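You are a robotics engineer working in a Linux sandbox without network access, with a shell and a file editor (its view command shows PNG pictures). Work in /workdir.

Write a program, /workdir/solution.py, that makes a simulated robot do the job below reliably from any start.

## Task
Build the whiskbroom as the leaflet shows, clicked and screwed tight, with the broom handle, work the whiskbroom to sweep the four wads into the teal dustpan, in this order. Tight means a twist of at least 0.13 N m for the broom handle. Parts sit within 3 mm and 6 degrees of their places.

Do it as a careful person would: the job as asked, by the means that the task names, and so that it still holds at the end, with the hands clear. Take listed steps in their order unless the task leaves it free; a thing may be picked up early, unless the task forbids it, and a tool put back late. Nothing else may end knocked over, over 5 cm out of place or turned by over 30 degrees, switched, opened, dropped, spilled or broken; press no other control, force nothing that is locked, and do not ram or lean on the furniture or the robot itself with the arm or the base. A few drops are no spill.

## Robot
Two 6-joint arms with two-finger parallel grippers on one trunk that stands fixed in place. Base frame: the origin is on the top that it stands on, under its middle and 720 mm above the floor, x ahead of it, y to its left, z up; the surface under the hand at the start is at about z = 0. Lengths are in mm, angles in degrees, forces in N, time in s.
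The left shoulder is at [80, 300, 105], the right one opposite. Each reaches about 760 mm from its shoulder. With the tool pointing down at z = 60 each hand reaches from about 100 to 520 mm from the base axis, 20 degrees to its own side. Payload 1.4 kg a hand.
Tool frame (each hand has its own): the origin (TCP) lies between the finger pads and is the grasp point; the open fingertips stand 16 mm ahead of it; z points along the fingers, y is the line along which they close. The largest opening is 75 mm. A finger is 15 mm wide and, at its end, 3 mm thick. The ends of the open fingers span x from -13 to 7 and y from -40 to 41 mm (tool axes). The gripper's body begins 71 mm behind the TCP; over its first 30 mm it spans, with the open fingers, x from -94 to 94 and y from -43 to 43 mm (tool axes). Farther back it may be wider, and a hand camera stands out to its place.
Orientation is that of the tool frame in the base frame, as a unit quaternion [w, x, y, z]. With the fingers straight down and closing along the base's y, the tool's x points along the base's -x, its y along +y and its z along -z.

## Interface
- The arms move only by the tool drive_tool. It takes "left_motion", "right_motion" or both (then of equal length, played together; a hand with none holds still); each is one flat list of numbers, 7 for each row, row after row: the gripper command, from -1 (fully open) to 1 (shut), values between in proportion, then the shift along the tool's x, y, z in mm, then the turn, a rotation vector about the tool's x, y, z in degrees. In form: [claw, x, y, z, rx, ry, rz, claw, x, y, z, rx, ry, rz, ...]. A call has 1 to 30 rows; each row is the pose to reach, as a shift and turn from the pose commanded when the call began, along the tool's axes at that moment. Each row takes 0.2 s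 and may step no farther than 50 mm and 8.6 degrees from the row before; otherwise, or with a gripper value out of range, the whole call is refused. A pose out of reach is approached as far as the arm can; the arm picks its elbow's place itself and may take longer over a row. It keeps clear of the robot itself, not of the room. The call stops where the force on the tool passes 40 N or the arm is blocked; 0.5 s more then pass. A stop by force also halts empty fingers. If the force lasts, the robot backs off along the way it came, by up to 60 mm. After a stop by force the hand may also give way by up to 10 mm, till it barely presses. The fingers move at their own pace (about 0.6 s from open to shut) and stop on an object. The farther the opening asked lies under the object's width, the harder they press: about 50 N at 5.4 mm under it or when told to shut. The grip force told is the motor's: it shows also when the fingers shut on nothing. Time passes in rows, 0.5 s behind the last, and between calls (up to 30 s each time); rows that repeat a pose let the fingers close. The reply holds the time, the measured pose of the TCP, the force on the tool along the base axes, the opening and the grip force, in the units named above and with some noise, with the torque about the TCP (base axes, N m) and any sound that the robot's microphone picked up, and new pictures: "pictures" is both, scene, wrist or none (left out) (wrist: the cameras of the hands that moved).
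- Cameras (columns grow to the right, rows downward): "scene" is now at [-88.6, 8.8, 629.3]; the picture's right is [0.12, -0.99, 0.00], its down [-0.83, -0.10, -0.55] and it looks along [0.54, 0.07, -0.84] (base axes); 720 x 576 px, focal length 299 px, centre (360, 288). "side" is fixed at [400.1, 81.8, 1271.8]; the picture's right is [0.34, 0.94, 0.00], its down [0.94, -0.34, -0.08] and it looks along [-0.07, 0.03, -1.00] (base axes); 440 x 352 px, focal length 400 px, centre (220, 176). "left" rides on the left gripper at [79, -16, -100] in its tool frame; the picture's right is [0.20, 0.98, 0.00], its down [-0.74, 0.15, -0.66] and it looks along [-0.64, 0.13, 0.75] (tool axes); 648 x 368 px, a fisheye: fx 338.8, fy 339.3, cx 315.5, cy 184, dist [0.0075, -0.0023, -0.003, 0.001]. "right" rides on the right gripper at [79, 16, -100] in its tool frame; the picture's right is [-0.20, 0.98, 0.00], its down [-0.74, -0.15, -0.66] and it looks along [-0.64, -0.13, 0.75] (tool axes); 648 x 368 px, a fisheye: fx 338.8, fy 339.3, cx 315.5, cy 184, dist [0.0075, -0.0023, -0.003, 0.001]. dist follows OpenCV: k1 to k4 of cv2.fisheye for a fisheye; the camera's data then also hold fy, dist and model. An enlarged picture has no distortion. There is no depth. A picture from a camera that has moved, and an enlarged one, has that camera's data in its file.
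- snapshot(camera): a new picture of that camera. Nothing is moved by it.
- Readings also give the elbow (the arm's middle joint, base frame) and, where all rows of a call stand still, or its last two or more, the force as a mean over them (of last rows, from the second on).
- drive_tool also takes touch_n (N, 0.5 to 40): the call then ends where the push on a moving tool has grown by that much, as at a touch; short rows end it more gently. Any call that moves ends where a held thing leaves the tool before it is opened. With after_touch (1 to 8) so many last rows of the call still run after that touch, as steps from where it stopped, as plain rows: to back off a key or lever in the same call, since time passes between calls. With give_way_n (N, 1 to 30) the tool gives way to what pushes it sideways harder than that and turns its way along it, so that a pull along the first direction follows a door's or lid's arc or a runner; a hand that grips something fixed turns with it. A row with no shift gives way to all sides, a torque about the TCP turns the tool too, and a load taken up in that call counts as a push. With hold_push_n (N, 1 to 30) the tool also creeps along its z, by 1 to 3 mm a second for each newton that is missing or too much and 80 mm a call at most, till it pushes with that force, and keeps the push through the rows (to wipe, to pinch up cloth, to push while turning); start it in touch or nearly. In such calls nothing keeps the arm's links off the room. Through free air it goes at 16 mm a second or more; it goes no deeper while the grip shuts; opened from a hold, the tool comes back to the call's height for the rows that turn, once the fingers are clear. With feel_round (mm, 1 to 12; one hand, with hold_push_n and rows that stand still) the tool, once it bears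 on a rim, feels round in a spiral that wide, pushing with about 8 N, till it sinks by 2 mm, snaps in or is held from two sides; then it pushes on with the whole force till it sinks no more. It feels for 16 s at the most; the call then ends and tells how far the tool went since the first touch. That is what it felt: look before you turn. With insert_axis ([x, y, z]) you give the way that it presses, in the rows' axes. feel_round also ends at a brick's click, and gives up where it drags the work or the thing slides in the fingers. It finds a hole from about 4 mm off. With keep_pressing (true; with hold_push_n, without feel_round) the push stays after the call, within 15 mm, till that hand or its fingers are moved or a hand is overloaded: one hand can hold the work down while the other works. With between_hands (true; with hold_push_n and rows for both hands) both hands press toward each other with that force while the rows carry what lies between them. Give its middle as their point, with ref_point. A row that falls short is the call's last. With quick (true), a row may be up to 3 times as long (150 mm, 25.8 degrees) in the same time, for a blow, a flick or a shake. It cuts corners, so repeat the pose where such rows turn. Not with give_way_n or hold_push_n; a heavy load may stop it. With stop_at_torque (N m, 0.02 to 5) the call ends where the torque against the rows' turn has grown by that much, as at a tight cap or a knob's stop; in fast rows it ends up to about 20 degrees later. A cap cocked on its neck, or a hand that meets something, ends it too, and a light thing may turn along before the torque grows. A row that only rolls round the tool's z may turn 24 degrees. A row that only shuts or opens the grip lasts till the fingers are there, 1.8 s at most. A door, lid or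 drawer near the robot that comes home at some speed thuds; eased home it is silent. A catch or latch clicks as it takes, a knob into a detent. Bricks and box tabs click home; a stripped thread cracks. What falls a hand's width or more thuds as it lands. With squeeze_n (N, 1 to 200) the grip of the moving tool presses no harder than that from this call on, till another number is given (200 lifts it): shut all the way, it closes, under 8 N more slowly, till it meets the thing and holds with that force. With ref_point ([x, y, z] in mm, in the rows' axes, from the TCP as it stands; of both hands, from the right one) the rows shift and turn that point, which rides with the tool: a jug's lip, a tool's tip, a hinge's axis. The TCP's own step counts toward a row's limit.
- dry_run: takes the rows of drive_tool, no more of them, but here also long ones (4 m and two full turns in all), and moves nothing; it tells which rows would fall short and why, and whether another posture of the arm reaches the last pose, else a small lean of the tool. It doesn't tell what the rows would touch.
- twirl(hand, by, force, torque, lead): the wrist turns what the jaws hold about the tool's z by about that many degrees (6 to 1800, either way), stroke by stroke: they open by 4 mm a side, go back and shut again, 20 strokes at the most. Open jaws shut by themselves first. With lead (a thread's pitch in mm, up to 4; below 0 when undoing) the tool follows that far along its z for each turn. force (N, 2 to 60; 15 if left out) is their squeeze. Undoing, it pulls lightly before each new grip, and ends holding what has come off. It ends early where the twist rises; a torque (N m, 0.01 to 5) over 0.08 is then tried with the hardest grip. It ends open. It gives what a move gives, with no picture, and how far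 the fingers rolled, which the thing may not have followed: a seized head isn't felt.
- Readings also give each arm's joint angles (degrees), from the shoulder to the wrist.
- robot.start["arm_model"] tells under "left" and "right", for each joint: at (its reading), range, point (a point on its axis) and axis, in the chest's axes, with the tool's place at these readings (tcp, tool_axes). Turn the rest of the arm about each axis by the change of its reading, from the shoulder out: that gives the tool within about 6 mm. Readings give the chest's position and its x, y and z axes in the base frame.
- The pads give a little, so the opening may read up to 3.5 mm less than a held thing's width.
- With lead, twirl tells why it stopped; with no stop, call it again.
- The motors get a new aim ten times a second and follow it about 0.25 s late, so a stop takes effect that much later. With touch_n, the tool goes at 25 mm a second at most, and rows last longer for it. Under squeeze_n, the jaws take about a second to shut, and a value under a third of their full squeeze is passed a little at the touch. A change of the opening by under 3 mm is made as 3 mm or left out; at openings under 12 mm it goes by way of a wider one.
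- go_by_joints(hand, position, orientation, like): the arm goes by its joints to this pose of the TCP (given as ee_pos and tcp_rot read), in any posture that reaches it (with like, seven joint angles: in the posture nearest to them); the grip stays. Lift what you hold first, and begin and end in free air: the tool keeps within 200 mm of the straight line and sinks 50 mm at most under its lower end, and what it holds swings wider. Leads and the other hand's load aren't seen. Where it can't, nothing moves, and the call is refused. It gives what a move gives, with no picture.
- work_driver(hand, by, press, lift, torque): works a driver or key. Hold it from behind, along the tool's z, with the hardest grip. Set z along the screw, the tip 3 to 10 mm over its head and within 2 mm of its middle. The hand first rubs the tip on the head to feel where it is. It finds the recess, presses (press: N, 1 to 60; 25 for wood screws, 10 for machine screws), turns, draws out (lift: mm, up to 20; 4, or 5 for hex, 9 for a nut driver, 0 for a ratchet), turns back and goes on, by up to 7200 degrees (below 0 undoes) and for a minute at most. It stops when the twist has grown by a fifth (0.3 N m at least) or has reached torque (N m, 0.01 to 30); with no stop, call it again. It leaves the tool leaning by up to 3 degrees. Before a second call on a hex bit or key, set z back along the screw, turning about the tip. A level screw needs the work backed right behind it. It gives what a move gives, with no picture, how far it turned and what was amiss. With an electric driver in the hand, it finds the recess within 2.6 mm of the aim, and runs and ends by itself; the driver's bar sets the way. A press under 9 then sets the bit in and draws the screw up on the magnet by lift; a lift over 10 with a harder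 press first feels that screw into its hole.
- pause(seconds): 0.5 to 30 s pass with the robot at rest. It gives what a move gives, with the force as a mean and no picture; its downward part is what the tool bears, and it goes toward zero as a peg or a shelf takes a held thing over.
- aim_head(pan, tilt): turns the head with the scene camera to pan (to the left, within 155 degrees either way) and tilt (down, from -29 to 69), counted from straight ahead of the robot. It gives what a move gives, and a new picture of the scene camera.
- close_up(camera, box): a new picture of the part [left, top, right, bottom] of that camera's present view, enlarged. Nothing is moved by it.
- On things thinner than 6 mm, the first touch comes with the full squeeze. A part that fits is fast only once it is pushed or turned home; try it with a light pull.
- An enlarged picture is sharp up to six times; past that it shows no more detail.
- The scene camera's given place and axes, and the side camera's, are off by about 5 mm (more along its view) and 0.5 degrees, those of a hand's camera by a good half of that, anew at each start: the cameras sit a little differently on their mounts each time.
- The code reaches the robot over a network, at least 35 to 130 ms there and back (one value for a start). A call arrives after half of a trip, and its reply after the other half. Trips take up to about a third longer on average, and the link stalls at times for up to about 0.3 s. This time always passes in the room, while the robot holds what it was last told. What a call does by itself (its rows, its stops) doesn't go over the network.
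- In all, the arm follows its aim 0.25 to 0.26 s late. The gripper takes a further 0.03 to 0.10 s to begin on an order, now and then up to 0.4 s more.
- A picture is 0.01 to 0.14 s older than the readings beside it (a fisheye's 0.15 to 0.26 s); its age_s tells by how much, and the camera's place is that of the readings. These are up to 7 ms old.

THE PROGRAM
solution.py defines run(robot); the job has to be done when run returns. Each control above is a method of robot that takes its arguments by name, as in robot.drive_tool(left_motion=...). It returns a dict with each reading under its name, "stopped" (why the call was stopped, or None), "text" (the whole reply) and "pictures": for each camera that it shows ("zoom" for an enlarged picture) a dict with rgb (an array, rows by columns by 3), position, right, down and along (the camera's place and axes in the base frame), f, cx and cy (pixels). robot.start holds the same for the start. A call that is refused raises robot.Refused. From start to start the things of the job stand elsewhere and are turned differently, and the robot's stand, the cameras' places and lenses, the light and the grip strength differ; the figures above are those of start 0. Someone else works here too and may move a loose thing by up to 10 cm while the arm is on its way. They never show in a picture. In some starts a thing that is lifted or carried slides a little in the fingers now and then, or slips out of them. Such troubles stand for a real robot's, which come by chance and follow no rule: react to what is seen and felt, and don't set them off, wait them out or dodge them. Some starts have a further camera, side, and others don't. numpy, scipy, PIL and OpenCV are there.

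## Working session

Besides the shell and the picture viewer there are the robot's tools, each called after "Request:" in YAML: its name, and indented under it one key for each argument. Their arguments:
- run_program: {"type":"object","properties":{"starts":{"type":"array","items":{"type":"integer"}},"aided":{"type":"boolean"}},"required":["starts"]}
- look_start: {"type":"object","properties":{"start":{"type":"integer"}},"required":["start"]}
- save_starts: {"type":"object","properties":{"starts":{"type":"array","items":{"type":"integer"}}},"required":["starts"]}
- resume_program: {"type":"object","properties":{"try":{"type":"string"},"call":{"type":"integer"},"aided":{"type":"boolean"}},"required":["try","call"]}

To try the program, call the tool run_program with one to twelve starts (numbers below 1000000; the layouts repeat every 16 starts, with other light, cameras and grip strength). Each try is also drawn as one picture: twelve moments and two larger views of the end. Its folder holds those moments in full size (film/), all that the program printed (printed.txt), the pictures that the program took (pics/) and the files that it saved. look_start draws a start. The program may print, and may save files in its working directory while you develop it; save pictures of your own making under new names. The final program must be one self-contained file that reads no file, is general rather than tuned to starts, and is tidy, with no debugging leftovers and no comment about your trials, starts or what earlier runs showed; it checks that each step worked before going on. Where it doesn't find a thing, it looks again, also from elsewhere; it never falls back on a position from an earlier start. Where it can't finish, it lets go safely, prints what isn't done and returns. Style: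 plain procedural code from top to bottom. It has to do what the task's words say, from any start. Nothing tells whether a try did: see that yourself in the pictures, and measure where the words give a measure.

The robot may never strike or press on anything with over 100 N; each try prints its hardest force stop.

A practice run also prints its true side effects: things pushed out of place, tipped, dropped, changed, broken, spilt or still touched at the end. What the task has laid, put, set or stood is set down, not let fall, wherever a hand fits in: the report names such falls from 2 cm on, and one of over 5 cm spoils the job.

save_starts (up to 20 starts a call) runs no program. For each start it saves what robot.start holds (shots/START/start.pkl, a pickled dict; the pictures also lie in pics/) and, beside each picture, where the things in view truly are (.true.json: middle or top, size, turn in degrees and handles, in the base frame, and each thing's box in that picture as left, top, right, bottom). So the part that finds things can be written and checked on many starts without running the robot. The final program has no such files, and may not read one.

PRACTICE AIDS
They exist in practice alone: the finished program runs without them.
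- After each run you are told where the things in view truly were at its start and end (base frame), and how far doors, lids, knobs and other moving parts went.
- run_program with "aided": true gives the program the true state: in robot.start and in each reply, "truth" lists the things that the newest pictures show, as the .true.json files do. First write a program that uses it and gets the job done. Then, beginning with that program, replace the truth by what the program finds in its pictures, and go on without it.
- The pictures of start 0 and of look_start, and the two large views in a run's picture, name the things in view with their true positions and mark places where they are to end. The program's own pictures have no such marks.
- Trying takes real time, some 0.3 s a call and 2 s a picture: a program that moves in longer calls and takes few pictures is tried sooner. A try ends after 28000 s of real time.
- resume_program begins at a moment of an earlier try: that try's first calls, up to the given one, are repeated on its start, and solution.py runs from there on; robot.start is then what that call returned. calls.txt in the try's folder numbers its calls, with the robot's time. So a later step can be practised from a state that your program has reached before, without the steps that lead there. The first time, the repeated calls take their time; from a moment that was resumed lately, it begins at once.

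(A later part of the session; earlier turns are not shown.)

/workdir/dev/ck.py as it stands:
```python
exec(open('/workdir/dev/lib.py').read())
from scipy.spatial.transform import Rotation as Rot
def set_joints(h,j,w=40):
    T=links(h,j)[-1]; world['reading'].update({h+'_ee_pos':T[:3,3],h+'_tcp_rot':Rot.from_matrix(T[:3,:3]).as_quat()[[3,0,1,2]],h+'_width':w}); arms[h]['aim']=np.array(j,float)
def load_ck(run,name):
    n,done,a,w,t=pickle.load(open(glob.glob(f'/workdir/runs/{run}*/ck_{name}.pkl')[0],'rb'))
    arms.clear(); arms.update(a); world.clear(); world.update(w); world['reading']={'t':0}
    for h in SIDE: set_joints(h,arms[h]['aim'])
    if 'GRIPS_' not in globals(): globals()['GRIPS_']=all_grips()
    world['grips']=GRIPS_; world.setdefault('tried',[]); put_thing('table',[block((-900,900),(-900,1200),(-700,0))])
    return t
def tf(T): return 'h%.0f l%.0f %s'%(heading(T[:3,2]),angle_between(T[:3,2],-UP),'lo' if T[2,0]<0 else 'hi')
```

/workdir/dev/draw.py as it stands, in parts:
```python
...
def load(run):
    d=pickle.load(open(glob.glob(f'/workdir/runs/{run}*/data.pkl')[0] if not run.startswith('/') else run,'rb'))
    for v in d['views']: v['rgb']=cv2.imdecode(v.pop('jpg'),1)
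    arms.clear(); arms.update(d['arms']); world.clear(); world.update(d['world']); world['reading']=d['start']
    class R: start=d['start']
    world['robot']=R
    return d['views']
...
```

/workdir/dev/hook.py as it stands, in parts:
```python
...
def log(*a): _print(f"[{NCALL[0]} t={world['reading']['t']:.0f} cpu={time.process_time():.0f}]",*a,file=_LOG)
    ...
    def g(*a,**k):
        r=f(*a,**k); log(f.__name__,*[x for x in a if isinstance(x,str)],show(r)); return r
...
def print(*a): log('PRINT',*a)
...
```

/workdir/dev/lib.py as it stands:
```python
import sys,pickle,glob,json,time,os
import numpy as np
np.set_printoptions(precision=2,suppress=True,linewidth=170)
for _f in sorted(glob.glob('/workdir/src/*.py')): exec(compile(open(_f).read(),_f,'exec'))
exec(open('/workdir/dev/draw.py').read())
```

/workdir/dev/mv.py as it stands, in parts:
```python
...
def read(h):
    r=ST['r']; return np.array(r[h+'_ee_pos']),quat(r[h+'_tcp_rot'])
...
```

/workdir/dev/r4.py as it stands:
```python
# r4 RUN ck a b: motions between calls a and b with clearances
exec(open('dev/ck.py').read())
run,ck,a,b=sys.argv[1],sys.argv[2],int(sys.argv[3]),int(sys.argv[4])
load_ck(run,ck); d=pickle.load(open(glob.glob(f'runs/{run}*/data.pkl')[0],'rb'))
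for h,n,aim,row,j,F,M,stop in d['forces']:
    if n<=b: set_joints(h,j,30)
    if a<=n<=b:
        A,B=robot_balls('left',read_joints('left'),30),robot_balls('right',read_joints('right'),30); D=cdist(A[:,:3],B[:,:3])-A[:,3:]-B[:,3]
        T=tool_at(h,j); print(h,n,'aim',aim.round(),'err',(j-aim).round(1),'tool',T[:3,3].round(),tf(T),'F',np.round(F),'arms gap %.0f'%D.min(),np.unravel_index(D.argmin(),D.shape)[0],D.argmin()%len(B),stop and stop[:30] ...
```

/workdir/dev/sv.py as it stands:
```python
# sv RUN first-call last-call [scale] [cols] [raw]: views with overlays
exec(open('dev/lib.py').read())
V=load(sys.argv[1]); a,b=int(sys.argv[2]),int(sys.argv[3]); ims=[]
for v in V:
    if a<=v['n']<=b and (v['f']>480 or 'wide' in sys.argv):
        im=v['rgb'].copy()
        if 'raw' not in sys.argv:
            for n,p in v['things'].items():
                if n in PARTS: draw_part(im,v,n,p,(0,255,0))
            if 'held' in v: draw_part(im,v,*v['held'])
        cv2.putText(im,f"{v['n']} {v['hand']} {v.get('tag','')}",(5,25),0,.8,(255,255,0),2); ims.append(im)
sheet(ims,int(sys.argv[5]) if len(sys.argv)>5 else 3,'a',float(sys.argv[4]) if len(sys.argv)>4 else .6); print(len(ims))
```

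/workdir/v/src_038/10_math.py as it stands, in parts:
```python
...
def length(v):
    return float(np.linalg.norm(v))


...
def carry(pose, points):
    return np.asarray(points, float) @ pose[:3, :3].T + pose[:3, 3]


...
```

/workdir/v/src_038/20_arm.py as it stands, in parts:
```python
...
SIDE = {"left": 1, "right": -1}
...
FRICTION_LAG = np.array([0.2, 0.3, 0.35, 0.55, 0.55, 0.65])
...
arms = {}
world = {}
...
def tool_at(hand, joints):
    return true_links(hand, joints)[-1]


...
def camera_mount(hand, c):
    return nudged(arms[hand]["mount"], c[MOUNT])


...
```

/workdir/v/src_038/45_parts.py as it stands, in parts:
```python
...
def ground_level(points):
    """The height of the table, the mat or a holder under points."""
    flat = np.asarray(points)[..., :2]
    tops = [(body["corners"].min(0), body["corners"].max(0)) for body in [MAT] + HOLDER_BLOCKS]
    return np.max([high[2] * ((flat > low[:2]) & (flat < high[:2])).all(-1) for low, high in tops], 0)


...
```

```bash
cd /workdir && awk -F'[][ ]' '$2>=120 && $2<=200' runs/038_start186/log.txt | cut -c1-170; python dev/sv.py 038_start180 162 188 0.5 4
```

```text
[122 t=235 cpu=60] check_hold [ 0.   1.   0.4  0.6 -0.3 -0.3] at [  0.5 -38.5 127.3] share 0.82 [0.83, 0.78]
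[125 t=241 cpu=60] settle 2 [ 0.3  0.  -0.5] [-0.  0.  0.]
[127 t=241 cpu=61] check_hold [-0.7 -0.1  0.5  0.2 -0.1 -0.9] at [ -0.9 -38.  116.2] share 0.80 [0.88, 0.82]
[130 t=245 cpu=61] check_hold [ 0.4  0.1 -0.   0.1 -0.5 -0.5] at [  0.1 -37.8  94.3] share 0.79 [0.8, 0.82]
[137 t=256 cpu=61] settle 1 [-0.8 -0.7 -0.1] [ 0.1  0.1 -0.2]
[138 t=259 cpu=61] HEARD snap
[138 t=259 cpu=61] push left True
[140 t=262 cpu=61] CHECKPOINT tuft 2 406 MB 01:58
[142 t=270 cpu=62] plan_move right tuft 3 ('h90 l63 lo', np.float64(18.0), array([  0., -64.,  35.]), np.True_)
[142 t=270 cpu=62] plan_move right tuft 3 ('h90 l63 lo', np.float64(18.0), array([  0., -64.,  35.]), np.True_)
[146 t=277 cpu=62] PRINT the tuft 3 is not where it was seen
[147 t=279 cpu=62] get_clear left None
[148 t=280 cpu=62] get_clear right None
[149 t=285 cpu=62] plan_move right tuft 3 ('h90 l63 lo', np.float64(18.0), array([  0., -64.,  35.]), np.True_)
[157 t=299 cpu=66] best_pose tuft 3 (array([-150. ,  275.1,    9.6]), 'tilt', 0, 'yaw', 0, np.float64(0.72))
[157 t=299 cpu=66] plan_move right tuft 3 ('h90 l63 lo', np.float64(18.0), array([ -0., -64.,  35.]), np.True_)
[165 t=314 cpu=66] settle 3 [-0.4  0.9 -0.3] [ 0.1 -0.   0.1]
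[166 t=315 cpu=66] take right tuft 3 [0.0, 16.8]
[175 t=330 cpu=69] check_hold [-0.2 -0.4 -1.2  0.1  0.  -0.2] at [  2.7 -64.7 125.9] share 0.75 [0.65, 0.75]
[180 t=342 cpu=69] settle 4 [-1.   0.9 -1.2] [-0.   0.1  0.2]
[182 t=342 cpu=69] check_hold [ 0.3  0.1  0.1 -0.3 -0.1  0.2] at [ -1.1 -62.9 115.2] share 0.77 [0.65, 0.73]
[185 t=349 cpu=69] settle 3 [-0.4 -0.3 -0.3] [-0.1  0.2  0.1]
[187 t=349 cpu=70] check_hold [-0.   0.4  0.   0.  -0.   0.2] at [ -0.3 -64.  117. ] share 0.76 [0.68, 0.76]
[190 t=352 cpu=70] check_hold [ 0.  -0.  -0.8 -0.2 -0.   0.2] at [  0.2 -63.8  92.5] share 0.80 [0.76, 0.66]
[200 t=373 cpu=70] settle 3 [-1.1 -0.9 -0.7] [-0.1 -0.1  0.1]
4
```

View /workdir/v/a.png

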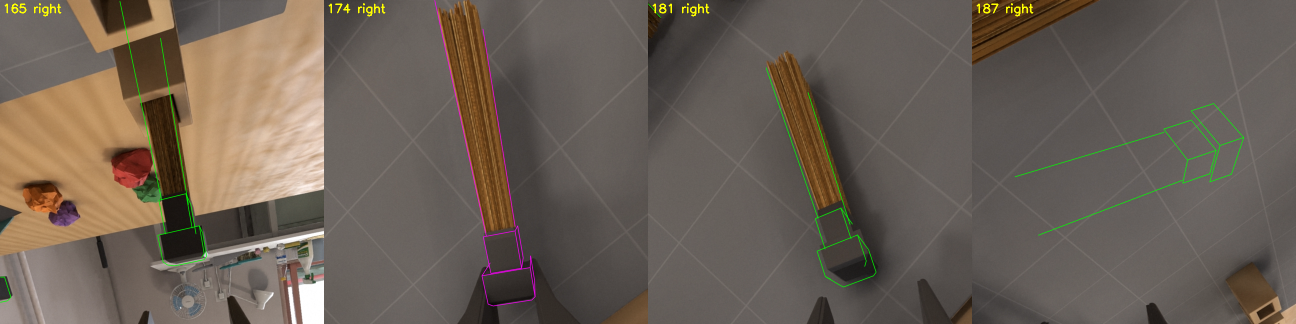

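```bash
cd /workdir && awk -F'[][ ]' '$2>=505 && $2<=585' runs/038_start182/log.txt | cut -c1-170; echo; awk -F'[][ ]' '$2>=590 && $2<=730' runs/038_start188/log.txt | cut -c1-190
```

```text
[507 t=988 cpu=96] TRUTH handle (array([  1.,  -0., 225.]), 'yaw', 201.0, 'tilt', 0, 'bar', [403.0, 38.0, 95.0], 0)
[508 t=989 cpu=96] CHECKPOINT handle 414 MB 02:17
[508 t=989 cpu=96] plan_move right sleeve ('h44 l54 lo', np.float64(25.5), array([  0.,  -0., 227.]), np.True_)
[516 t=1002 cpu=99] best_pose sleeve (array([ -67.9, -261. ,    9.3]), 'tilt', 0, 'yaw', 100, np.float64(0.77))
[516 t=1002 cpu=99] plan_move right sleeve ('h40 l54 lo', np.float64(25.5), array([  0.,   0., 227.]), np.True_)
[523 t=1016 cpu=99] settle 2 [-0.8  0.2  0.4] [ 0.1  0.2 -0.2]
[524 t=1017 cpu=99] take right sleeve [0.0, 22.9]
[533 t=1031 cpu=102] check_hold [ 0.8  0.4  0.6  1.5 -1.8 -0. ] at [  2.5   1.2 294.7] share 0.68 [0.71, 0.83]
[538 t=1042 cpu=102] settle 4 [ 0.7 -1.   1. ] [-0.1  0.   0.2]
[540 t=1042 cpu=102] check_hold [ 0.2  0.2  0.9  3.4 -4.   0. ] at [  1.3  -0.7 287. ] share 0.66 [0.66, 0.88]
[540 t=1042 cpu=102] PRINT the right arm does not reach that far
[541 t=1044 cpu=102] get_clear left None
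[543 t=1047 cpu=102] get_clear right None
[544 t=1050 cpu=102] PRINT the right arm does not reach that far
[545 t=1051 cpu=102] get_clear left None
[547 t=1053 cpu=102] get_clear right None
[550 t=1060 cpu=103] check_hold [ 0.8  0.5 -1.3 -2.9  3.4  0. ] at [-124.1  -38.9   27.1] share 0.84 [-1.0]
[554 t=1066 cpu=103] set_down right 
[554 t=1066 cpu=103] put_aside right None
[555 t=1072 cpu=103] plan_move right sleeve ('h40 l54 lo', np.float64(25.5), array([  0.,   0., 227.]), np.True_)
[563 t=1085 cpu=106] best_pose sleeve (array([-126.3,  -40.1,    9.3]), 'tilt', 0, 'yaw', 43, np.float64(0.8))
[563 t=1085 cpu=106] plan_move right sleeve ('h43 l54 lo', np.float64(25.5), array([  0.,   0., 227.]), np.True_)
[570 t=1099 cpu=107] settle 2 [-0.9  0.6 -0.8] [-0.   0.3 -0. ]
[571 t=1100 cpu=107] take right sleeve [0.0, 23.1]
[580 t=1117 cpu=109] check_hold [ 0.2 -0.1  1.9  0.   0.   0. ] at [  0.1  -0.3 296.9] share 0.69 [0.78, 0.76]
[585 t=1129 cpu=109] settle 4 [-1.6 -0.4 -0.4] [0.2 0.1 0.1]

[596 t=1116 cpu=120] check_hold [ 0.3  0.4  0.4  0.3 -0.2  0. ] at [  2.5   3.9 294.4] share 0.83 [0.91, 0.82]
[600 t=1125 cpu=120] settle 3 [0.5 0.  0.3] [ 0.  -0.2  0.1]
[602 t=1125 cpu=122] check_hold [-0.4 -0.4 -0.2  0.1  0.1 -0. ] at [  0.    0.2 284.8] share 0.76 [0.92, 0.9]
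[605 t=1136 cpu=122] push right False
[608 t=1139 cpu=122] height_seen left sleeve (np.float64(227.6), np.float64(0.09))
[608 t=1139 cpu=122] TRUTH sleeve (array([  0.9,   1.1, 251. ]), 'yaw', 259.0, 'tilt', 0, 'bar', [366.0, 37.0, 95.0], 0)
[609 t=1140 cpu=122] CHECKPOINT sleeve 417 MB 02:22
[610 t=1144 cpu=122] plan_move right cap ('h-4 l48 lo', np.int64(25), array([  0.,   0., 275.]), np.True_)
[619 t=1160 cpu=130] best_pose cap (array([  35.2, -378.7,    0.4]), 'tilt', 0, 'yaw', -48, np.float64(0.75))
[619 t=1160 cpu=130] plan_move right cap ('h2 l48 lo', np.int64(25), array([  0.,  -0., 275.]), np.True_)
[623 t=1171 cpu=130] PRINT the cap is not where it was seen
[624 t=1173 cpu=130] get_clear left None
[625 t=1174 cpu=130] get_clear right None
[626 t=1177 cpu=130] plan_move right cap ('h22 l48 lo', np.int64(25), array([ -0.,   0., 275.]), np.True_)
[634 t=1189 cpu=133] best_pose cap (array([  35.2, -378.7,    0.4]), 'tilt', 0, 'yaw', -48, 0.0)
[634 t=1189 cpu=133] PRINT the cap is not where it was seen
[635 t=1192 cpu=133] get_clear left None
[636 t=1193 cpu=133] get_clear right None
[650 t=1219 cpu=144] best_pose cap (array([  -4.7, -329.2,    0. ]), 'tilt', 0, 'yaw', 127, np.float64(0.63))
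[650 t=1219 cpu=144] search cap 
[650 t=1219 cpu=144] plan_move right cap ('h7 l48 lo', np.int64(25), array([  0.,   0., 275.]), np.True_)
[658 t=1241 cpu=152] best_pose cap (array([  -4.6, -329.4,    0. ]), 'tilt', 0, 'yaw', -52, np.float64(0.79))
[658 t=1241 cpu=153] plan_move right cap ('h8 l48 lo', np.int64(25), array([  0.,   0., 275.]), np.True_)
[665 t=1258 cpu=153] KEY stops so far 1, the hardest at 48 N
[665 t=1258 cpu=153] KEY stopped in row 4 (right hand) the force on the tool passed its limit at 48 N (the readings are from after the stop); the commanded pose is now the measured one
[665 t=1258 cpu=153] STOP stopped in row 4 (right hand): the force on the tool passed its limit at 48 N (the readings are from after the [array([  0., -30., 162.,  -1.,  86.,  -3.])]
[665 t=1258 cpu=153] PRINT the right arm did not get through: stopped in row 4 (right hand): the force on the tool passed its limit at 48 N (the readings are from after the stop); the comman
[666 t=1260 cpu=153] get_clear left None
[668 t=1262 cpu=153] get_clear right None
[670 t=1267 cpu=153] plan_move right cap ('h-12 l45 lo', np.int64(25), array([  0.,   0., 275.]), np.True_)
[679 t=1279 cpu=161] best_pose cap (array([  -4.7, -329.4,    0. ]), 'tilt', 0, 'yaw', 131, np.float64(0.82))
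[679 t=1279 cpu=161] plan_move right cap ('h11 l48 lo', np.int64(25), array([ -0.,   0., 275.]), np.True_)
[687 t=1298 cpu=162] settle 2 [-0.4 -0.6 -0.4] [ 0.   0.1 -0.6]
[688 t=1299 cpu=162] take right cap [0.0, 23.7]
[697 t=1317 cpu=165] check_hold [ 0.7  0.6  0.7 -1.5  0.4 -0.1] at [  3.7   1.  296.5] share 0.78 [0.77, 0.62]
[701 t=1326 cpu=165] settle 3 [ 0.2 -0.4  0.5] [-0. -0.  0.]
[703 t=1326 cpu=165] check_hold [-0.1 -0.1  0.   0.9 -0.8 -0.1] at [  0.9  -0.6 285. ] share 0.81 [0.69, 0.52]
[707 t=1335 cpu=165] settle 4 [ 0.2 -2.  -0.2] [-0.  -0.2  0. ]
[709 t=1335 cpu=166] check_hold [0.2 0.3 0.2 0.  0.3 0. ] at [ -0.3  -1.8 284.6] share 0.78 [0.73, 0.73]
[712 t=1342 cpu=166] settle 3 [ 0.4 -0.4  0.4] [-0.2 -0.  -0. ]
[714 t=1342 cpu=166] check_hold [ 0.2  0.6 -0.1  0.4  0.2 -0. ] at [ -0.1   0.1 285.4] share 0.79 [0.73, 0.65]
[717 t=1349 cpu=166] HEARD snap
[717 t=1349 cpu=166] push right True
[719 t=1351 cpu=166] TRUTH cap (array([  0.,   0., 288.]), 'yaw', 0.0, 'tilt', 0, 'bar', [366.0, 36.0, 95.0], 0)
[720 t=1352 cpu=166] CHECKPOINT cap 417 MB 02:27
```

```bash
cd /workdir && python dev/r4.py 038_start188 sleeve 655 690 | cut -c1-200; python dev/sv.py 038_start188 653 686 0.5 4 wide
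```

```text
right 655 aim [  0.  -9. 127.  40.  71. -40.] err [-0.3 -0.2  0.2 -0.7  0.3 -0.6] tool [  -1. -313.   61.] h47 l26 lo F [-1.  1.  0.] arms gap 430 17 17 None
right 659 aim [  0.  -9. 127.  40.  71. -40.] err [-0.3 -0.2  0.3 -0.7  0.3 -0.6] tool [  -1. -312.   61.] h47 l26 lo F [-2.  0.  0.] arms gap 430 17 17 None
right 660 aim [ -1. -39. 158.  11.  86.  -3.] err [ 0.5 -0.4 -0.   1.   0.  -0. ] tool [ -28. -330.   48.] h9 l47 lo F [ 3. -0.  2.] arms gap 437 17 17 None
right 664 aim [ -1. -32. 162.  -1.  85.  -3.] err [ 0.4 -0.4 -0.1  1.3  0.2  0. ] tool [ -18. -329.   21.] h9 l47 lo F [-0. -1.  3.] arms gap 431 17 17 None
right 665 aim [ -0. -29. 163.  -4.  86.  -3.] err [ 0.5 -1.2 -0.3  2.7  0.2 -0.1] tool [ -18. -328.   14.] h9 l47 lo F [-10.  -0.  12.] arms gap 431 17 17 stopped in row 4 (right hand):
right 668 aim [ -0. -40. 157.  13.  85.  -4.] err [-0.2  0.2  0.6 -1.4  0.   0.3] tool [ -29. -330.   48.] h9 l47 lo F [ 2.  1. -3.] arms gap 437 17 17 None
right 669 aim [-10.   0.  75.  60.  90.   0.] err [ 0.2  0.4 -0.3 -0.5 -0.4 -0.4] tool [ 101. -392.  282.] h-7 l43 lo F [-4.  0. -6.] arms gap 433 17 17 None
right 671 aim [ 19.  12. 107.  61. 124.  24.] err [ 0.  -0.3 -0.6  0.7 -0.9 -0.5] tool [  10. -321.   82.] h-69 l35 lo F [ 1. -1.  1.] arms gap 416 17 17 None
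right 676 aim [ -5.  25.  94.  64.  83. -15.] err [ 0.1 -0.1  0.1 -0.3  0.6  0.7] tool [  38. -353.   42.] h136 l7 hi F [-5.  1.  0.] arms gap 472 17 17 None
right 680 aim [ -5.  25.  94.  64.  83. -15.] err [ 0.1 -0.  -0.  -0.2  0.6  0.7] tool [  38. -353.   42.] h136 l7 hi F [-2.  1.  0.] arms gap 473 17 17 None
right 681 aim [ -3. -39. 157.  11.  81.  -7.] err [-0.   0.3 -0.4  1.   0.3 -0.4] tool [ -26. -335.   48.] h11 l47 lo F [ 2. -1.  2.] arms gap 429 17 17 None
right 685 aim [ -2. -31. 162.  -1.  82.  -6.] err [-0.1  0.2 -0.2  1.2 -0.7 -0.6] tool [ -18. -330.   19.] h12 l47 lo F [-0. -1.  3.] arms gap 427 17 17 None
right 686 aim [ -2. -29. 162.  -4.  82.  -6.] err [ 0.3 -0.5 -0.5  2.4  0.1  0.2] tool [ -17. -329.   13.] h11 l46 lo F [-14.   0.  19.] arms gap 428 17 17 None
right 687 aim [ -2. -28. 163.  -5.  82.  -6.] err [ 0.3 -0.5 -0.4  1.8  0.5  0.7] tool [ -12. -331.   16.] h11 l48 lo F [-11.   1.  16.] arms gap 427 17 17 None
right 688 aim [ -2. -28. 163.  -5.  82.  -6.] err [ 0.2 -0.2 -0.4  1.1  0.5  0.5] tool [ -10. -331.   16.] h11 l48 lo F [-1.  1.  3.] arms gap 427 17 17 None
right 689 aim [ -2. -35. 153.  11.  82.  -6.] err [ 0.2 -0.2  0.3 -1.   0.2 -0.1] tool [  -8. -331.   65.] h10 l49 lo F [-0.  0. -4.] arms gap 430 17 17 None
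right 690 aim [46. 15. 54. 60. 82. -6.] err [-0.2 -0.4  0.6 -1.1 -0.4 -0.6] tool [ -1.  -3. 313.] h60 l49 lo F [0. 0. 2.] arms gap 308 17 31 None
10
```

View /workdir/v/a.png

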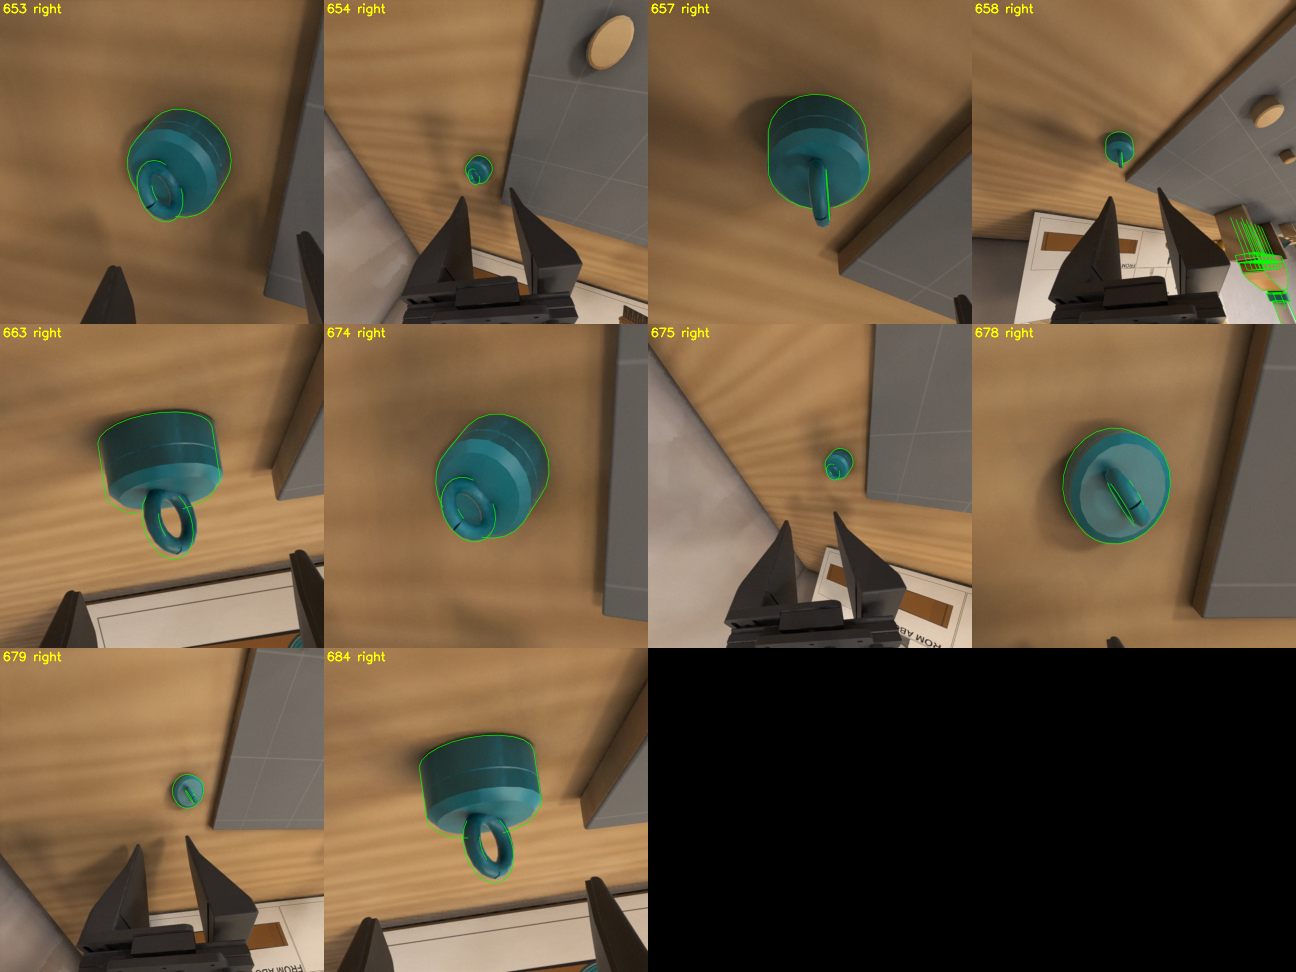

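```bash
cd /workdir && cat > dev/s8.py <<'E'
# low poses: height of the camera ball against the upward force
exec(open('dev/ck.py').read())
for r in sorted(glob.glob(sys.argv[1])):
    d=pickle.load(open(r+'/data.pkl','rb')); arms.clear(); arms.update(d['arms']); world.update(d['world']); V=d['views']
    for h in SIDE: arms[h].pop('held',None); arms[h]['load']=np.zeros((0,4))
    for h,n,aim,row,j,F,M,stop in d['forces']:
        v=[v for v in V if v['n']<=n and v['hand']==h]
        if not v: continue
        arms[h]['calibration']=v[-1]['calibration']; T=tool_at(h,j); cam=T@camera_mount(h,arms[h]['calibration']); b=carry(cam,(0,0,-10)); g=float(ground_level(b[None,:2])[0])
        b0=carry(T@arms[h]['mount'],(0,0,-10))
        if b[2]-21-g<float(sys.argv[2]): print(r[5:],h[0],n,'ball gap %.1f (as told %.1f)'%(b[2]-21-g,b0[2]-21-g),'tool',T[:3,3].round(),tf(T),'F',np.round(F),'e4 %.1f'%(j-aim)[3],stop and 'STOP' or '')
E
python dev/s8.py 'runs/03[78]*' 5 | cut -c1-150
```

```text
037_start160 r 588 ball gap 4.8 (as told 6.1) tool [-133.  -49.   24.] h40 l51 lo F [-1. -0.  4.] e4 1.1 
037_start160 r 589 ball gap 4.5 (as told 5.8) tool [-133.  -48.   24.] h40 l51 lo F [-1. -1.  3.] e4 1.2 
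037_start160 r 590 ball gap 4.4 (as told 5.7) tool [-133.  -47.   24.] h40 l51 lo F [0. 0. 1.] e4 1.1 
037_start161 r 614 ball gap 3.6 (as told 4.7) tool [-153. -338.   16.] h-49 l48 lo F [-5.  4. 11.] e4 1.9 
037_start161 r 615 ball gap 2.8 (as told 4.0) tool [-150. -336.   16.] h-47 l48 lo F [-3.  5.  8.] e4 1.8 
037_start161 r 616 ball gap 2.4 (as told 3.6) tool [-148. -336.   16.] h-47 l48 lo F [-5.  2.  6.] e4 1.4 
037_start167 r 480 ball gap 3.6 (as told 5.2) tool [-194. -179.   46.] h-6 l60 lo F [-1.  3.  0.] e4 0.7 
037_start173 r 673 ball gap 3.9 (as told 4.4) tool [-187. -337.   16.] h58 l48 lo F [-4. -6. 12.] e4 1.1 
037_start173 r 674 ball gap 4.3 (as told 4.8) tool [-183. -338.   16.] h58 l48 lo F [-1. -4.  6.] e4 0.7 
037_start173 r 675 ball gap 3.2 (as told 3.6) tool [-181. -339.   16.] h57 l48 lo F [-1. -1.  4.] e4 -0.1 
038_start182 r 623 ball gap 0.7 (as told 3.0) tool [  -7. -176.   24.] h-10 l48 lo F [-1.  0.  2.] e4 0.2 
038_start182 r 624 ball gap 0.5 (as told 2.7) tool [  -6. -176.   24.] h-10 l48 lo F [-4. -2.  2.] e4 0.1 
038_start188 r 687 ball gap 4.6 (as told 3.7) tool [ -12. -331.   15.] h11 l48 lo F [-11.   1.  16.] e4 1.8 
038_start188 r 688 ball gap 4.1 (as told 3.2) tool [ -10. -331.   16.] h11 l48 lo F [-1.  1.  3.] e4 1.1 
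038_start190 r 518 ball gap 2.9 (as told 6.1) tool [-121. -373.   39.] h-11 l57 lo F [-1. -1.  3.] e4 0.5 
038_start190 r 520 ball gap 4.5 (as told 7.7) tool [-119. -374.   41.] h-12 l57 lo F [-1.  1.  2.] e4 0.7 
```

```bash
cd /workdir && cat > dev/s9.py <<'E'
# takes: error of the first come_in against the residual after the glide
exec(open('dev/ck.py').read())
import re
A=[];B=[]
for r in sorted(glob.glob(sys.argv[1])):
    d=pickle.load(open(r+'/data.pkl','rb')); arms.clear(); arms.update(d['arms']); world.update(d['world']); Fs={f[1]:f for f in d['forces']}
    for h in SIDE: arms[h].pop('held',None)
    L=open(r+'/log.txt').read().split('\n')
    for a,b in zip(L,L[1:]):
        if ' settle ' in a and ' take ' in b:
            n=int(a[1:a.index(' ')]); k=int(a.split()[4]); g,c=Fs[n-k],Fs[n-k+1]; h=g[0]
            s=FRICTION_LAG*np.clip((c[2]-g[2])/0.3,-1,1)
            e1=tool_at(h,g[4])[:3,3]-tool_at(h,g[2]-s)[:3,3]; e2=tool_at(h,c[4])[:3,3]-tool_at(h,c[2]-s)[:3,3]
            A.append(e1);B.append(e2)
            if 'v' in sys.argv and (e2[2]<-1.5 or length(c[5])>10): print(r[5:],b.split()[4:7],k,e1.round(1),e2.round(1),np.round(c[5]))
A,B=np.array(A),np.array(B); print(len(A),'first try',B.mean(0),B.std(0),'after correction',(B-A).mean(0),(B-A).std(0),(B-.7*A).std(0))
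E
python dev/s9.py 'runs/03[78]*' v | cut -c1-150
```

```text
037_start160 ['left', 'tuft', '1'] 2 [-1.7  1.1 -2.6] [-0.8  0.8 -2.6] [-2. -0.  2.]
037_start160 ['left', 'tuft', '2'] 2 [-1.3  0.9 -2.5] [-0.8  1.2 -2. ] [-0.  1.  2.]
037_start160 ['left', 'tuft', '4'] 2 [-2.6 -1.9 -1.9] [-1.7 -0.5 -2.6] [ 0. -1.  2.]
037_start160 ['left', 'tuft', '5'] 2 [-2.5  1.1 -3. ] [-1.2  1.2 -1.6] [-1. -1.  3.]
037_start160 ['left', 'tuft', '6'] 2 [-3.6 -0.2 -2.1] [-2.4 -1.1 -2.1] [-1.  1.  2.]
037_start160 ['right', 'shoulder', '[0.0,'] 2 [-1.6 -3.  -2.1] [-0.9 -0.9 -2. ] [ 0. -1.  2.]
037_start160 ['right', 'handle', '[0.0,'] 3 [-5.4  0.6 -2.7] [-2.4  0.3 -1.7] [-0. -1.  2.]
037_start160 ['left', 'broom', '[20.0,'] 3 [ 0.7  1.1 -4. ] [-0.2  1.5 -2.5] [-2. -0.  1.]
037_start161 ['left', 'tuft', '1'] 2 [-0.9  1.  -1.7] [-2.5  1.  -1.6] [-1. -1.  3.]
037_start161 ['left', 'tuft', '2'] 3 [-3.2  1.4 -2.7] [-1.1  1.  -2.6] [-1. -0.  2.]
037_start161 ['left', 'tuft', '4'] 2 [-3.1 -0.7 -3.5] [-1.5 -0.2 -3.2] [-1. -1.  2.]
037_start161 ['left', 'tuft', '5'] 2 [-1.4  4.1 -3.5] [-1.9  1.5 -3.2] [-1.  1.  2.]
037_start161 ['left', 'tuft', '6'] 2 [-3.6  1.2 -4.7] [-0.3  1.  -4.1] [-1. -0.  3.]
037_start161 ['right', 'shoulder', '[0.0,'] 2 [-2.8 -2.3 -3. ] [-2.2 -0.5 -2.3] [ 1. -1.  2.]
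037_start161 ['right', 'handle', '[0.0,'] 2 [-5.7  2.4 -1.9] [-4.2  1.6 -1.7] [-1. -0.  3.]
037_start161 ['right', 'sleeve', '[0.0,'] 2 [-4.3  0.9 -4. ] [-3.4  1.  -3.5] [-1. -1.  2.]
037_start161 ['right', 'cap', '[0.0,'] 2 [-2.8 -0.8 -0.3] [-4.  -2.4 -0.5] [-5.  4. 11.]
037_start161 ['left', 'broom', '[19.5,'] 2 [ 0.5  1.7 -2.3] [ 0.4  2.2 -2.9] [-1.  0.  2.]
037_start162 ['left', 'tuft', '1'] 1 [-1.   2.  -1.6] [-0.6  0.4 -2. ] [-1. -1.  2.]
037_start165 ['left', 'tuft', '2'] 2 [-1.8 -1.4 -3.6] [-0.9  0.8 -2.7] [ 0. -1.  3.]
037_start165 ['left', 'tuft', '4'] 2 [-1.4  1.5 -3. ] [-0.7  0.5 -2.8] [-0. -2.  1.]
037_start165 ['left', 'tuft', '5'] 2 [-0.6  0.3 -2.4] [-1.   0.5 -3. ] [ 0. -1.  3.]
037_start165 ['left', 'tuft', '6'] 2 [-0.9  1.  -3.1] [-0.5 -0.3 -2.5] [-0.  2.  2.]
037_start165 ['right', 'shoulder', '[0.0,'] 2 [-4.1  0.1 -3.1] [-2.7 -0.1 -2.5] [ 1. -1.  2.]
037_start165 ['right', 'shoulder', '[0.0,'] 2 [ 0.5 -2.2 -2.7] [-1.1 -1.  -2.1] [-2. -1.  1.]
037_start165 ['right', 'collar', '[0.0,'] 2 [-3.4 -1.8 -2.6] [-5.2 -2.3 -2.1] [-4.  2. 13.]
037_start165 ['right', 'handle', '[0.0,'] 2 [-4.5  1.7 -4.3] [-1.9 -0.3 -3.2] [-0.  1.  2.]
037_start165 ['right', 'sleeve', '[0.0,'] 2 [-2.6 -4.7 -2.3] [-1.3 -2.3 -1.5] [-1.  1.  1.]
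037_start165 ['left', 'broom', '[19.6,'] 2 [-0.1  2.8 -1.9] [ 0.4  1.6 -3. ] [-0. -1.  3.]
037_start166 ['left', 'tuft', '1'] 2 [-1.3  1.8 -1.6] [-0.9  0.8 -1.5] [-1. -2.  2.]
037_start166 ['left', 'tuft', '2'] 3 [-1.1  0.2 -0.8] [-0.5 -0.3 -1.7] [-1. -2.  2.]
037_start166 ['left', 'tuft', '4'] 1 [ 0.8  4.  -1.6] [ 1.   1.9 -1.5] [-1.  0.  2.]
037_start166 ['left', 'tuft', '5'] 2 [-0.   2.9 -2.2] [-0.2  1.6 -2. ] [-0. -0.  2.]
037_start167 ['left', 'tuft', '1'] 2 [-1.7  2.1 -3. ] [-0.2  1.2 -2.1] [-2. -1.  2.]
037_start167 ['left', 'tuft', '2'] 3 [-1.4 -0.4 -2.7] [-0.7 -0.4 -3. ] [0. 0. 3.]
037_start167 ['left', 'tuft', '4'] 2 [-2.   2.6 -3.5] [-0.7  2.2 -2.6] [-1. -1.  1.]
037_start167 ['left', 'tuft', '5'] 3 [-1.4  2.5 -3. ] [-1.1  2.3 -2.8] [-1. -0.  2.]
037_start167 ['left', 'tuft', '6'] 3 [-2.3  2.  -3.3] [-1.1  1.5 -3.9] [-3.  0.  0.]
037_start167 ['right', 'shoulder', '[0.0,'] 2 [-1.6 -2.8 -4. ] [-1.6 -0.8 -2.6] [-0. -0.  3.]
037_start167 ['right', 'collar', '[0.0,'] 2 [-2.4 -3.4 -2.6] [-4.9 -1.8 -1.4] [-7.  1. 12.]
037_start167 ['right', 'handle', '[0.0,'] 2 [-3.5 -0.5 -4.6] [-1.4 -0.2 -3.7] [-0. -0.  2.]
037_start167 ['right', 'sleeve', '[0.0,'] 2 [-1.3 -2.3 -4.1] [-0.6 -2.2 -3.5] [-1.  3.  0.]
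037_start167 ['right', 'cap', '[0.0,'] 2 [-3.1  1.5 -3.1] [-1.3  0.2 -2.5] [-1.  1.  2.]
037_start167 ['left', 'broom', '[19.5,'] 2 [ 0.5  4.4 -4.2] [ 0.6  3.7 -3.6] [-1. -1.  2.]
037_start169 ['left', 'tuft', '1'] 2 [-1.5  1.9 -2.9] [-1.1  1.1 -2.2] [-2. -1.  2.]
037_start169 ['left', 'tuft', '2'] 2 [-2.3  0.5 -2.7] [-0.9  1.1 -2. ] [-2. -2.  2.]
037_start169 ['left', 'tuft', '4'] 2 [-1.8 -0.1 -1.7] [-0.9  0.3 -1.9] [-1. -1.  3.]
037_start169 ['left', 'tuft', '5'] 2 [-1.3  3.3 -1.8] [-1.1  2.6 -1.9] [-2. -0.  2.]
037_start169 ['left', 'tuft', '6'] 2 [-1.8  1.7 -2.4] [-1.4  1.5 -2.4] [-1.  1.  2.]
037_start169 ['right', 'collar', '[0.0,'] 2 [-2.7  1.3 -2.5] [-4.6  1.4 -1. ] [-7.  1. 16.]
037_start169 ['right', 'handle', '[0.0,'] 2 [-4.   1.9 -3.7] [-2.2 -0.9 -3.1] [-1.  0.  3.]
037_start169 ['left', 'broom', '[19.6,'] 2 [-0.3  2.4 -3.6] [ 0.1  2.4 -3.5] [-1. -0.  2.]
037_start173 ['left', 'tuft', '1'] 2 [-1.6  2.4 -3.2] [-1.1  1.5 -3.3] [-1. -2.  2.]
037_start173 ['left', 'tuft', '4'] 2 [-1.2  2.4 -2.3] [-1.5  1.8 -3.3] [-1. -0.  2.]
037_start173 ['left', 'tuft', '6'] 2 [-1.8  1.2 -3.1] [-1.3  0.3 -2. ] [0. 0. 2.]
037_start173 ['right', 'shoulder', '[0.0,'] 2 [-3.4 -1.  -2.2] [-2.4 -0.1 -2. ] [ 0. -1.  3.]
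037_start173 ['right', 'collar', '[0.0,'] 4 [-4.  -0.3 -3.1] [-4.5  2.7 -2.2] [-8.  4. 17.]
037_start173 ['right', 'handle', '[0.0,'] 2 [-3.6  1.4 -3.8] [-2.1  0.8 -3.9] [ 0. -2.  2.]
037_start173 ['right', 'sleeve', '[0.0,'] 2 [-3.5  1.1 -4.2] [-2.6  1.  -2.7] [-2. -0.  3.]
037_start173 ['right', 'cap', '[0.0,'] 2 [-3.3  1.6 -4.1] [-4.1  1.1 -1.5] [-4. -6. 12.]
037_start173 ['left', 'dustpan', '[21.7,'] 4 [ 2.2  1.5 -5.5] [ 3.   1.9 -4. ] [ 4. -0.  1.]
037_start173 ['left', 'broom', '[19.8,'] 4 [ 7.4  4.6 -4.3] [ 7.5  3.6 -4. ] [-0. -1.  3.]
038_start178 ['left', 'tuft', '1'] 2 [-1.9  0.2 -1.9] [-1.5  0.4 -1.6] [-0. -2.  3.]
038_start178 ['left', 'tuft', '4'] 2 [-1.1  1.7 -1.7] [-0.6  0.8 -2.2] [-2.  0.  1.]
038_start178 ['left', 'tuft', '5'] 2 [-1.8 -3.5 -2.3] [-1.2 -1.6 -1.6] [ 1. -0.  2.]
038_start178 ['left', 'tuft', '6'] 2 [-2.   1.3 -1.7] [-1.3 -0.  -1.8] [0. 1. 3.]
038_start178 ['right', 'shoulder', '[0.0,'] 2 [-2.2 -2.4 -3.7] [-1.1 -0.7 -3.1] [-1. -2.  2.]
038_start178 ['right', 'collar', '[0.0,'] 4 [-2.9  1.1 -1.8] [-3.3 -0.5 -1.5] [-5. -2.  8.]
038_start178 ['right', 'handle', '[0.0,'] 3 [-4.1  0.5 -2.6] [-2.6 -0.9 -2.4] [0. 1. 1.]
038_start178 ['right', 'sleeve', '[0.0,'] 1 [-2.4 -1.  -3. ] [-0.8  0.1 -1.6] [ 1. -1.  1.]
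038_start178 ['right', 'cap', '[0.0,'] 2 [-2.2 -0.9 -3.8] [-2.4 -0.  -1.5] [-3. -4.  9.]
038_start180 ['left', 'tuft', '1'] 1 [-0.8  1.8 -2.4] [-0.   0.7 -2.5] [-1. -0.  2.]
038_start180 ['left', 'tuft', '4'] 2 [-1.2  2.1 -2.9] [ 0.   2.1 -2.2] [-0. -1.  2.]
038_start180 ['left', 'tuft', '5'] 2 [-1.6  1.9 -2.7] [-1.1  2.  -2.4] [-0. -1.  2.]
038_start180 ['left', 'tuft', '6'] 2 [-1.4  1.9 -2.7] [-1.5  1.6 -2.2] [ 0. -2.  3.]
038_start180 ['right', 'shoulder', '[0.0,'] 2 [-1.9  0.6 -1.2] [-1.4  1.  -1.9] [-0.  0.  2.]
038_start180 ['right', 'collar', '[0.0,'] 2 [-2.4  3.6 -1.1] [-2.1  2.5 -1.5] [-1. -0.  2.]
038_start180 ['right', 'handle', '[0.0,'] 2 [-4.   2.4 -4. ] [-2.5  1.6 -2.9] [-1. -1.  2.]
038_start180 ['right', 'sleeve', '[0.0,'] 2 [-2.5  1.5 -1.8] [-1.8  0.5 -1.5] [-0. -2.  2.]
038_start180 ['left', 'broom', '[19.8,'] 1 [-0.1  1.7 -2.1] [ 0.3  1.2 -2.1] [ 0. -0.  2.]
038_start182 ['left', 'tuft', '1'] 2 [-2.  -0.1 -1.4] [-1.4  0.4 -1.6] [-1. -0.  2.]
038_start182 ['left', 'tuft', '2'] 4 [-1.7  1.8 -4.8] [-0.4  1.4 -4.2] [-1. -1.  3.]
038_start182 ['left', 'tuft', '4'] 2 [-0.6  2.2 -3.1] [-1.   2.2 -3.7] [-1. -1.  1.]
038_start182 ['left', 'tuft', '5'] 3 [-2.8 -3.9 -2.8] [-1.  -2.  -2.3] [-1.  1.  2.]
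038_start182 ['left', 'tuft', '6'] 3 [-1.8  0.3 -2. ] [-0.8  0.  -2.7] [-2.  1.  0.]
038_start182 ['right', 'handle', '[0.0,'] 2 [-3.1  2.1 -3.9] [-2.4  1.2 -3. ] [-1. -0.  3.]
038_start182 ['right', 'sleeve', '[0.0,'] 2 [-4.6  0.7 -4.8] [-1.6  0.8 -1.8] [-0. -1.  3.]
038_start182 ['right', 'sleeve', '[0.0,'] 2 [-3.8  2.3 -1.9] [-0.9  0.  -2.1] [-1. -1.  3.]
038_start184 ['left', 'tuft', '1'] 2 [-2.1  2.3 -2.8] [-1.7  1.  -2.6] [-2. -0.  2.]
038_start184 ['left', 'tuft', '2'] 2 [-1.8  0.3 -2.9] [-0.9  0.2 -1.6] [-1. -1.  2.]
038_start184 ['left', 'tuft', '4'] 2 [-2.8 -1.8 -3.1] [-1.   0.5 -2.8] [-3.  1. -1.]
038_start184 ['left', 'tuft', '5'] 2 [-1.5  1.6 -1.2] [-0.3  0.7 -2.3] [-0. -0.  2.]
038_start184 ['left', 'tuft', '6'] 2 [-1.5  1.6 -1.8] [-0.1  0.6 -2.4] [0. 1. 2.]
038_start184 ['right', 'collar', '[0.0,'] 3 [-2.7  2.5 -3.4] [-3.9  2.1 -1.2] [-9. -1. 15.]
038_start184 ['right', 'handle', '[0.0,'] 2 [-3.2  0.5 -3.7] [-2.1  0.  -2.7] [ 0. -0.  3.]
038_start184 ['right', 'sleeve', '[0.0,'] 4 [-2.1 -3.4 -3.3] [-0.9 -4.1 -2.3] [-1. -0.  2.]
038_start184 ['left', 'broom', '[19.4,'] 4 [-0.4  2.1 -2.1] [ 0.6  1.8 -1.7] [-1. -1.  3.]
038_start186 ['left', 'tuft', '1'] 1 [-1.7  1.6 -2.8] [ 0.1  0.4 -2.3] [-2. -1.  0.]
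038_start186 ['left', 'tuft', '2'] 2 [-1.   2.7 -1.6] [-0.9  1.3 -2.8] [ 1. -2.  3.]
038_start186 ['left', 'tuft', '4'] 2 [-2.1  0.6 -2.4] [-1.   1.4 -2. ] [-2. -1.  2.]
038_start186 ['left', 'tuft', '5'] 2 [-1.7  1.8 -2.4] [-0.8  0.4 -2.5] [-1.  0.  2.]
038_start186 ['left', 'tuft', '6'] 2 [-1.3 -0.1 -1. ] [-0.9  0.7 -2.3] [ 1. -0.  2.]
038_start186 ['right', 'shoulder', '[0.0,'] 3 [-4.1 -0.1 -2. ] [-2.2 -0.1 -1.6] [ 0. -1.  2.]
038_start186 ['right', 'collar', '[0.0,'] 4 [-4.4 -2.8 -3.5] [-4.7 -1.4 -1.4] [-7.  2. 14.]
038_start186 ['right', 'handle', '[0.0,'] 2 [-4.1  0.9 -5. ] [-2.4  0.6 -2.7] [0. 0. 2.]
038_start186 ['left', 'broom', '[19.6,'] 1 [ 0.2  2.1 -1.5] [ 0.   1.  -1.9] [-1. -1.  2.]
038_start188 ['left', 'tuft', '1'] 2 [-1.7  0.3 -1.1] [-0.6  0.8 -3. ] [-2. -1.  2.]
038_start188 ['left', 'tuft', '4'] 3 [-2.7  1.7 -2.6] [-2.1  1.1 -3.2] [ 0. -1.  2.]
038_start188 ['left', 'tuft', '5'] 3 [-3.9  0.8 -3. ] [-1.6 -0.3 -1.7] [ 0. -0.  2.]
038_start188 ['left', 'tuft', '6'] 3 [-3.7 -0.3 -2.5] [-3.3 -1.1 -2.9] [-1.  1.  2.]
038_start188 ['right', 'shoulder', '[0.0,'] 4 [-1.2 -3.2 -2.7] [-1.6 -1.4 -2.9] [-1. -2.  1.]
038_start188 ['right', 'sleeve', '[0.0,'] 3 [-1.8  0.9 -1.8] [-1.7  1.1 -1.6] [-3. -1.  1.]
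038_start188 ['right', 'cap', '[0.0,'] 2 [-3.7  1.7 -4.4] [-5.4  1.8 -3. ] [-14.   0.  19.]
038_start190 ['left', 'tuft', '1'] 2 [-2.3  1.5 -1.3] [-0.8  0.4 -2.3] [-1. -1.  2.]
038_start190 ['right', 'tuft', '2'] 1 [-0.6 -1.6 -1.6] [-2.3 -0.  -1.8] [-2. -4. -0.]
038_start190 ['left', 'tuft', '4'] 2 [-0.2  3.5 -1.4] [-0.2  3.3 -1.6] [-1. -1.  2.]
038_start190 ['left', 'tuft', '5'] 2 [-1.9  2.  -3.2] [-1.2  0.1 -1.8] [-1.  0.  2.]
038_start190 ['right', 'shoulder', '[0.0,'] 2 [-2.9 -3.4 -2.1] [-1.7 -2.  -1.6] [-0. -1.  1.]
038_start190 ['right', 'handle', '[0.0,'] 2 [-3.7  1.7 -3.4] [-1.9  1.2 -2. ] [ 0. -1.  3.]
038_start190 ['right', 'sleeve', '[0.0,'] 2 [-2.8  2.5 -3.5] [-1.6  2.2 -2.6] [-1. -1.  3.]
038_start190 ['left', 'broom', '[19.6,'] 3 [-0.1  2.  -2.9] [-0.2  2.1 -2. ] [-1. -0.  2.]
038_start191 ['left', 'tuft', '1'] 2 [-1.6  2.1 -2.5] [-0.8  1.9 -1.6] [-0. -2.  2.]
038_start191 ['left', 'tuft', '2'] 3 [-4.2 -1.9 -3.4] [-2.8 -0.9 -2.1] [-1.  0.  2.]
038_start191 ['left', 'tuft', '4'] 2 [-1.6  2.2 -2.3] [-1.5  2.3 -2. ] [-1. -0.  2.]
038_start191 ['left', 'tuft', '5'] 3 [-1.   1.2 -3.7] [-1.3  0.6 -3.2] [-0. -1.  2.]
038_start191 ['left', 'tuft', '6'] 2 [-1.9  0.2 -3. ] [-1.4 -0.2 -2.4] [-1. -0.  2.]
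038_start191 ['right', 'collar', '[0.0,'] 2 [-2.6 -0.4 -2.4] [-2.5 -1.  -1.7] [-4. -2.  6.]
038_start191 ['right', 'handle', '[0.0,'] 2 [-1.9  2.5 -4.5] [-2.   1.2 -4.2] [-0. -0.  2.]
038_start191 ['right', 'sleeve', '[0.0,'] 2 [-4.   1.2 -4. ] [-2.3  1.6 -2.9] [-1. -2.  2.]
038_start191 ['right', 'cap', '[0.0,'] 2 [-2.2  2.2 -1.7] [-1.6  2.6 -3.1] [-0.  0.  2.]
038_start191 ['left', 'broom', '[19.6,'] 4 [-0.1  1.4 -3.7] [ 1.   0.5 -3.2] [-1.  0.  2.]
198 first try [-1.11  0.4  -1.67] [1.57 1.31 1.4 ] after correction [ 0.54 -0.03  0.51] [1.17 1.14 0.9 ] [0.98 0.82 0.83]
```

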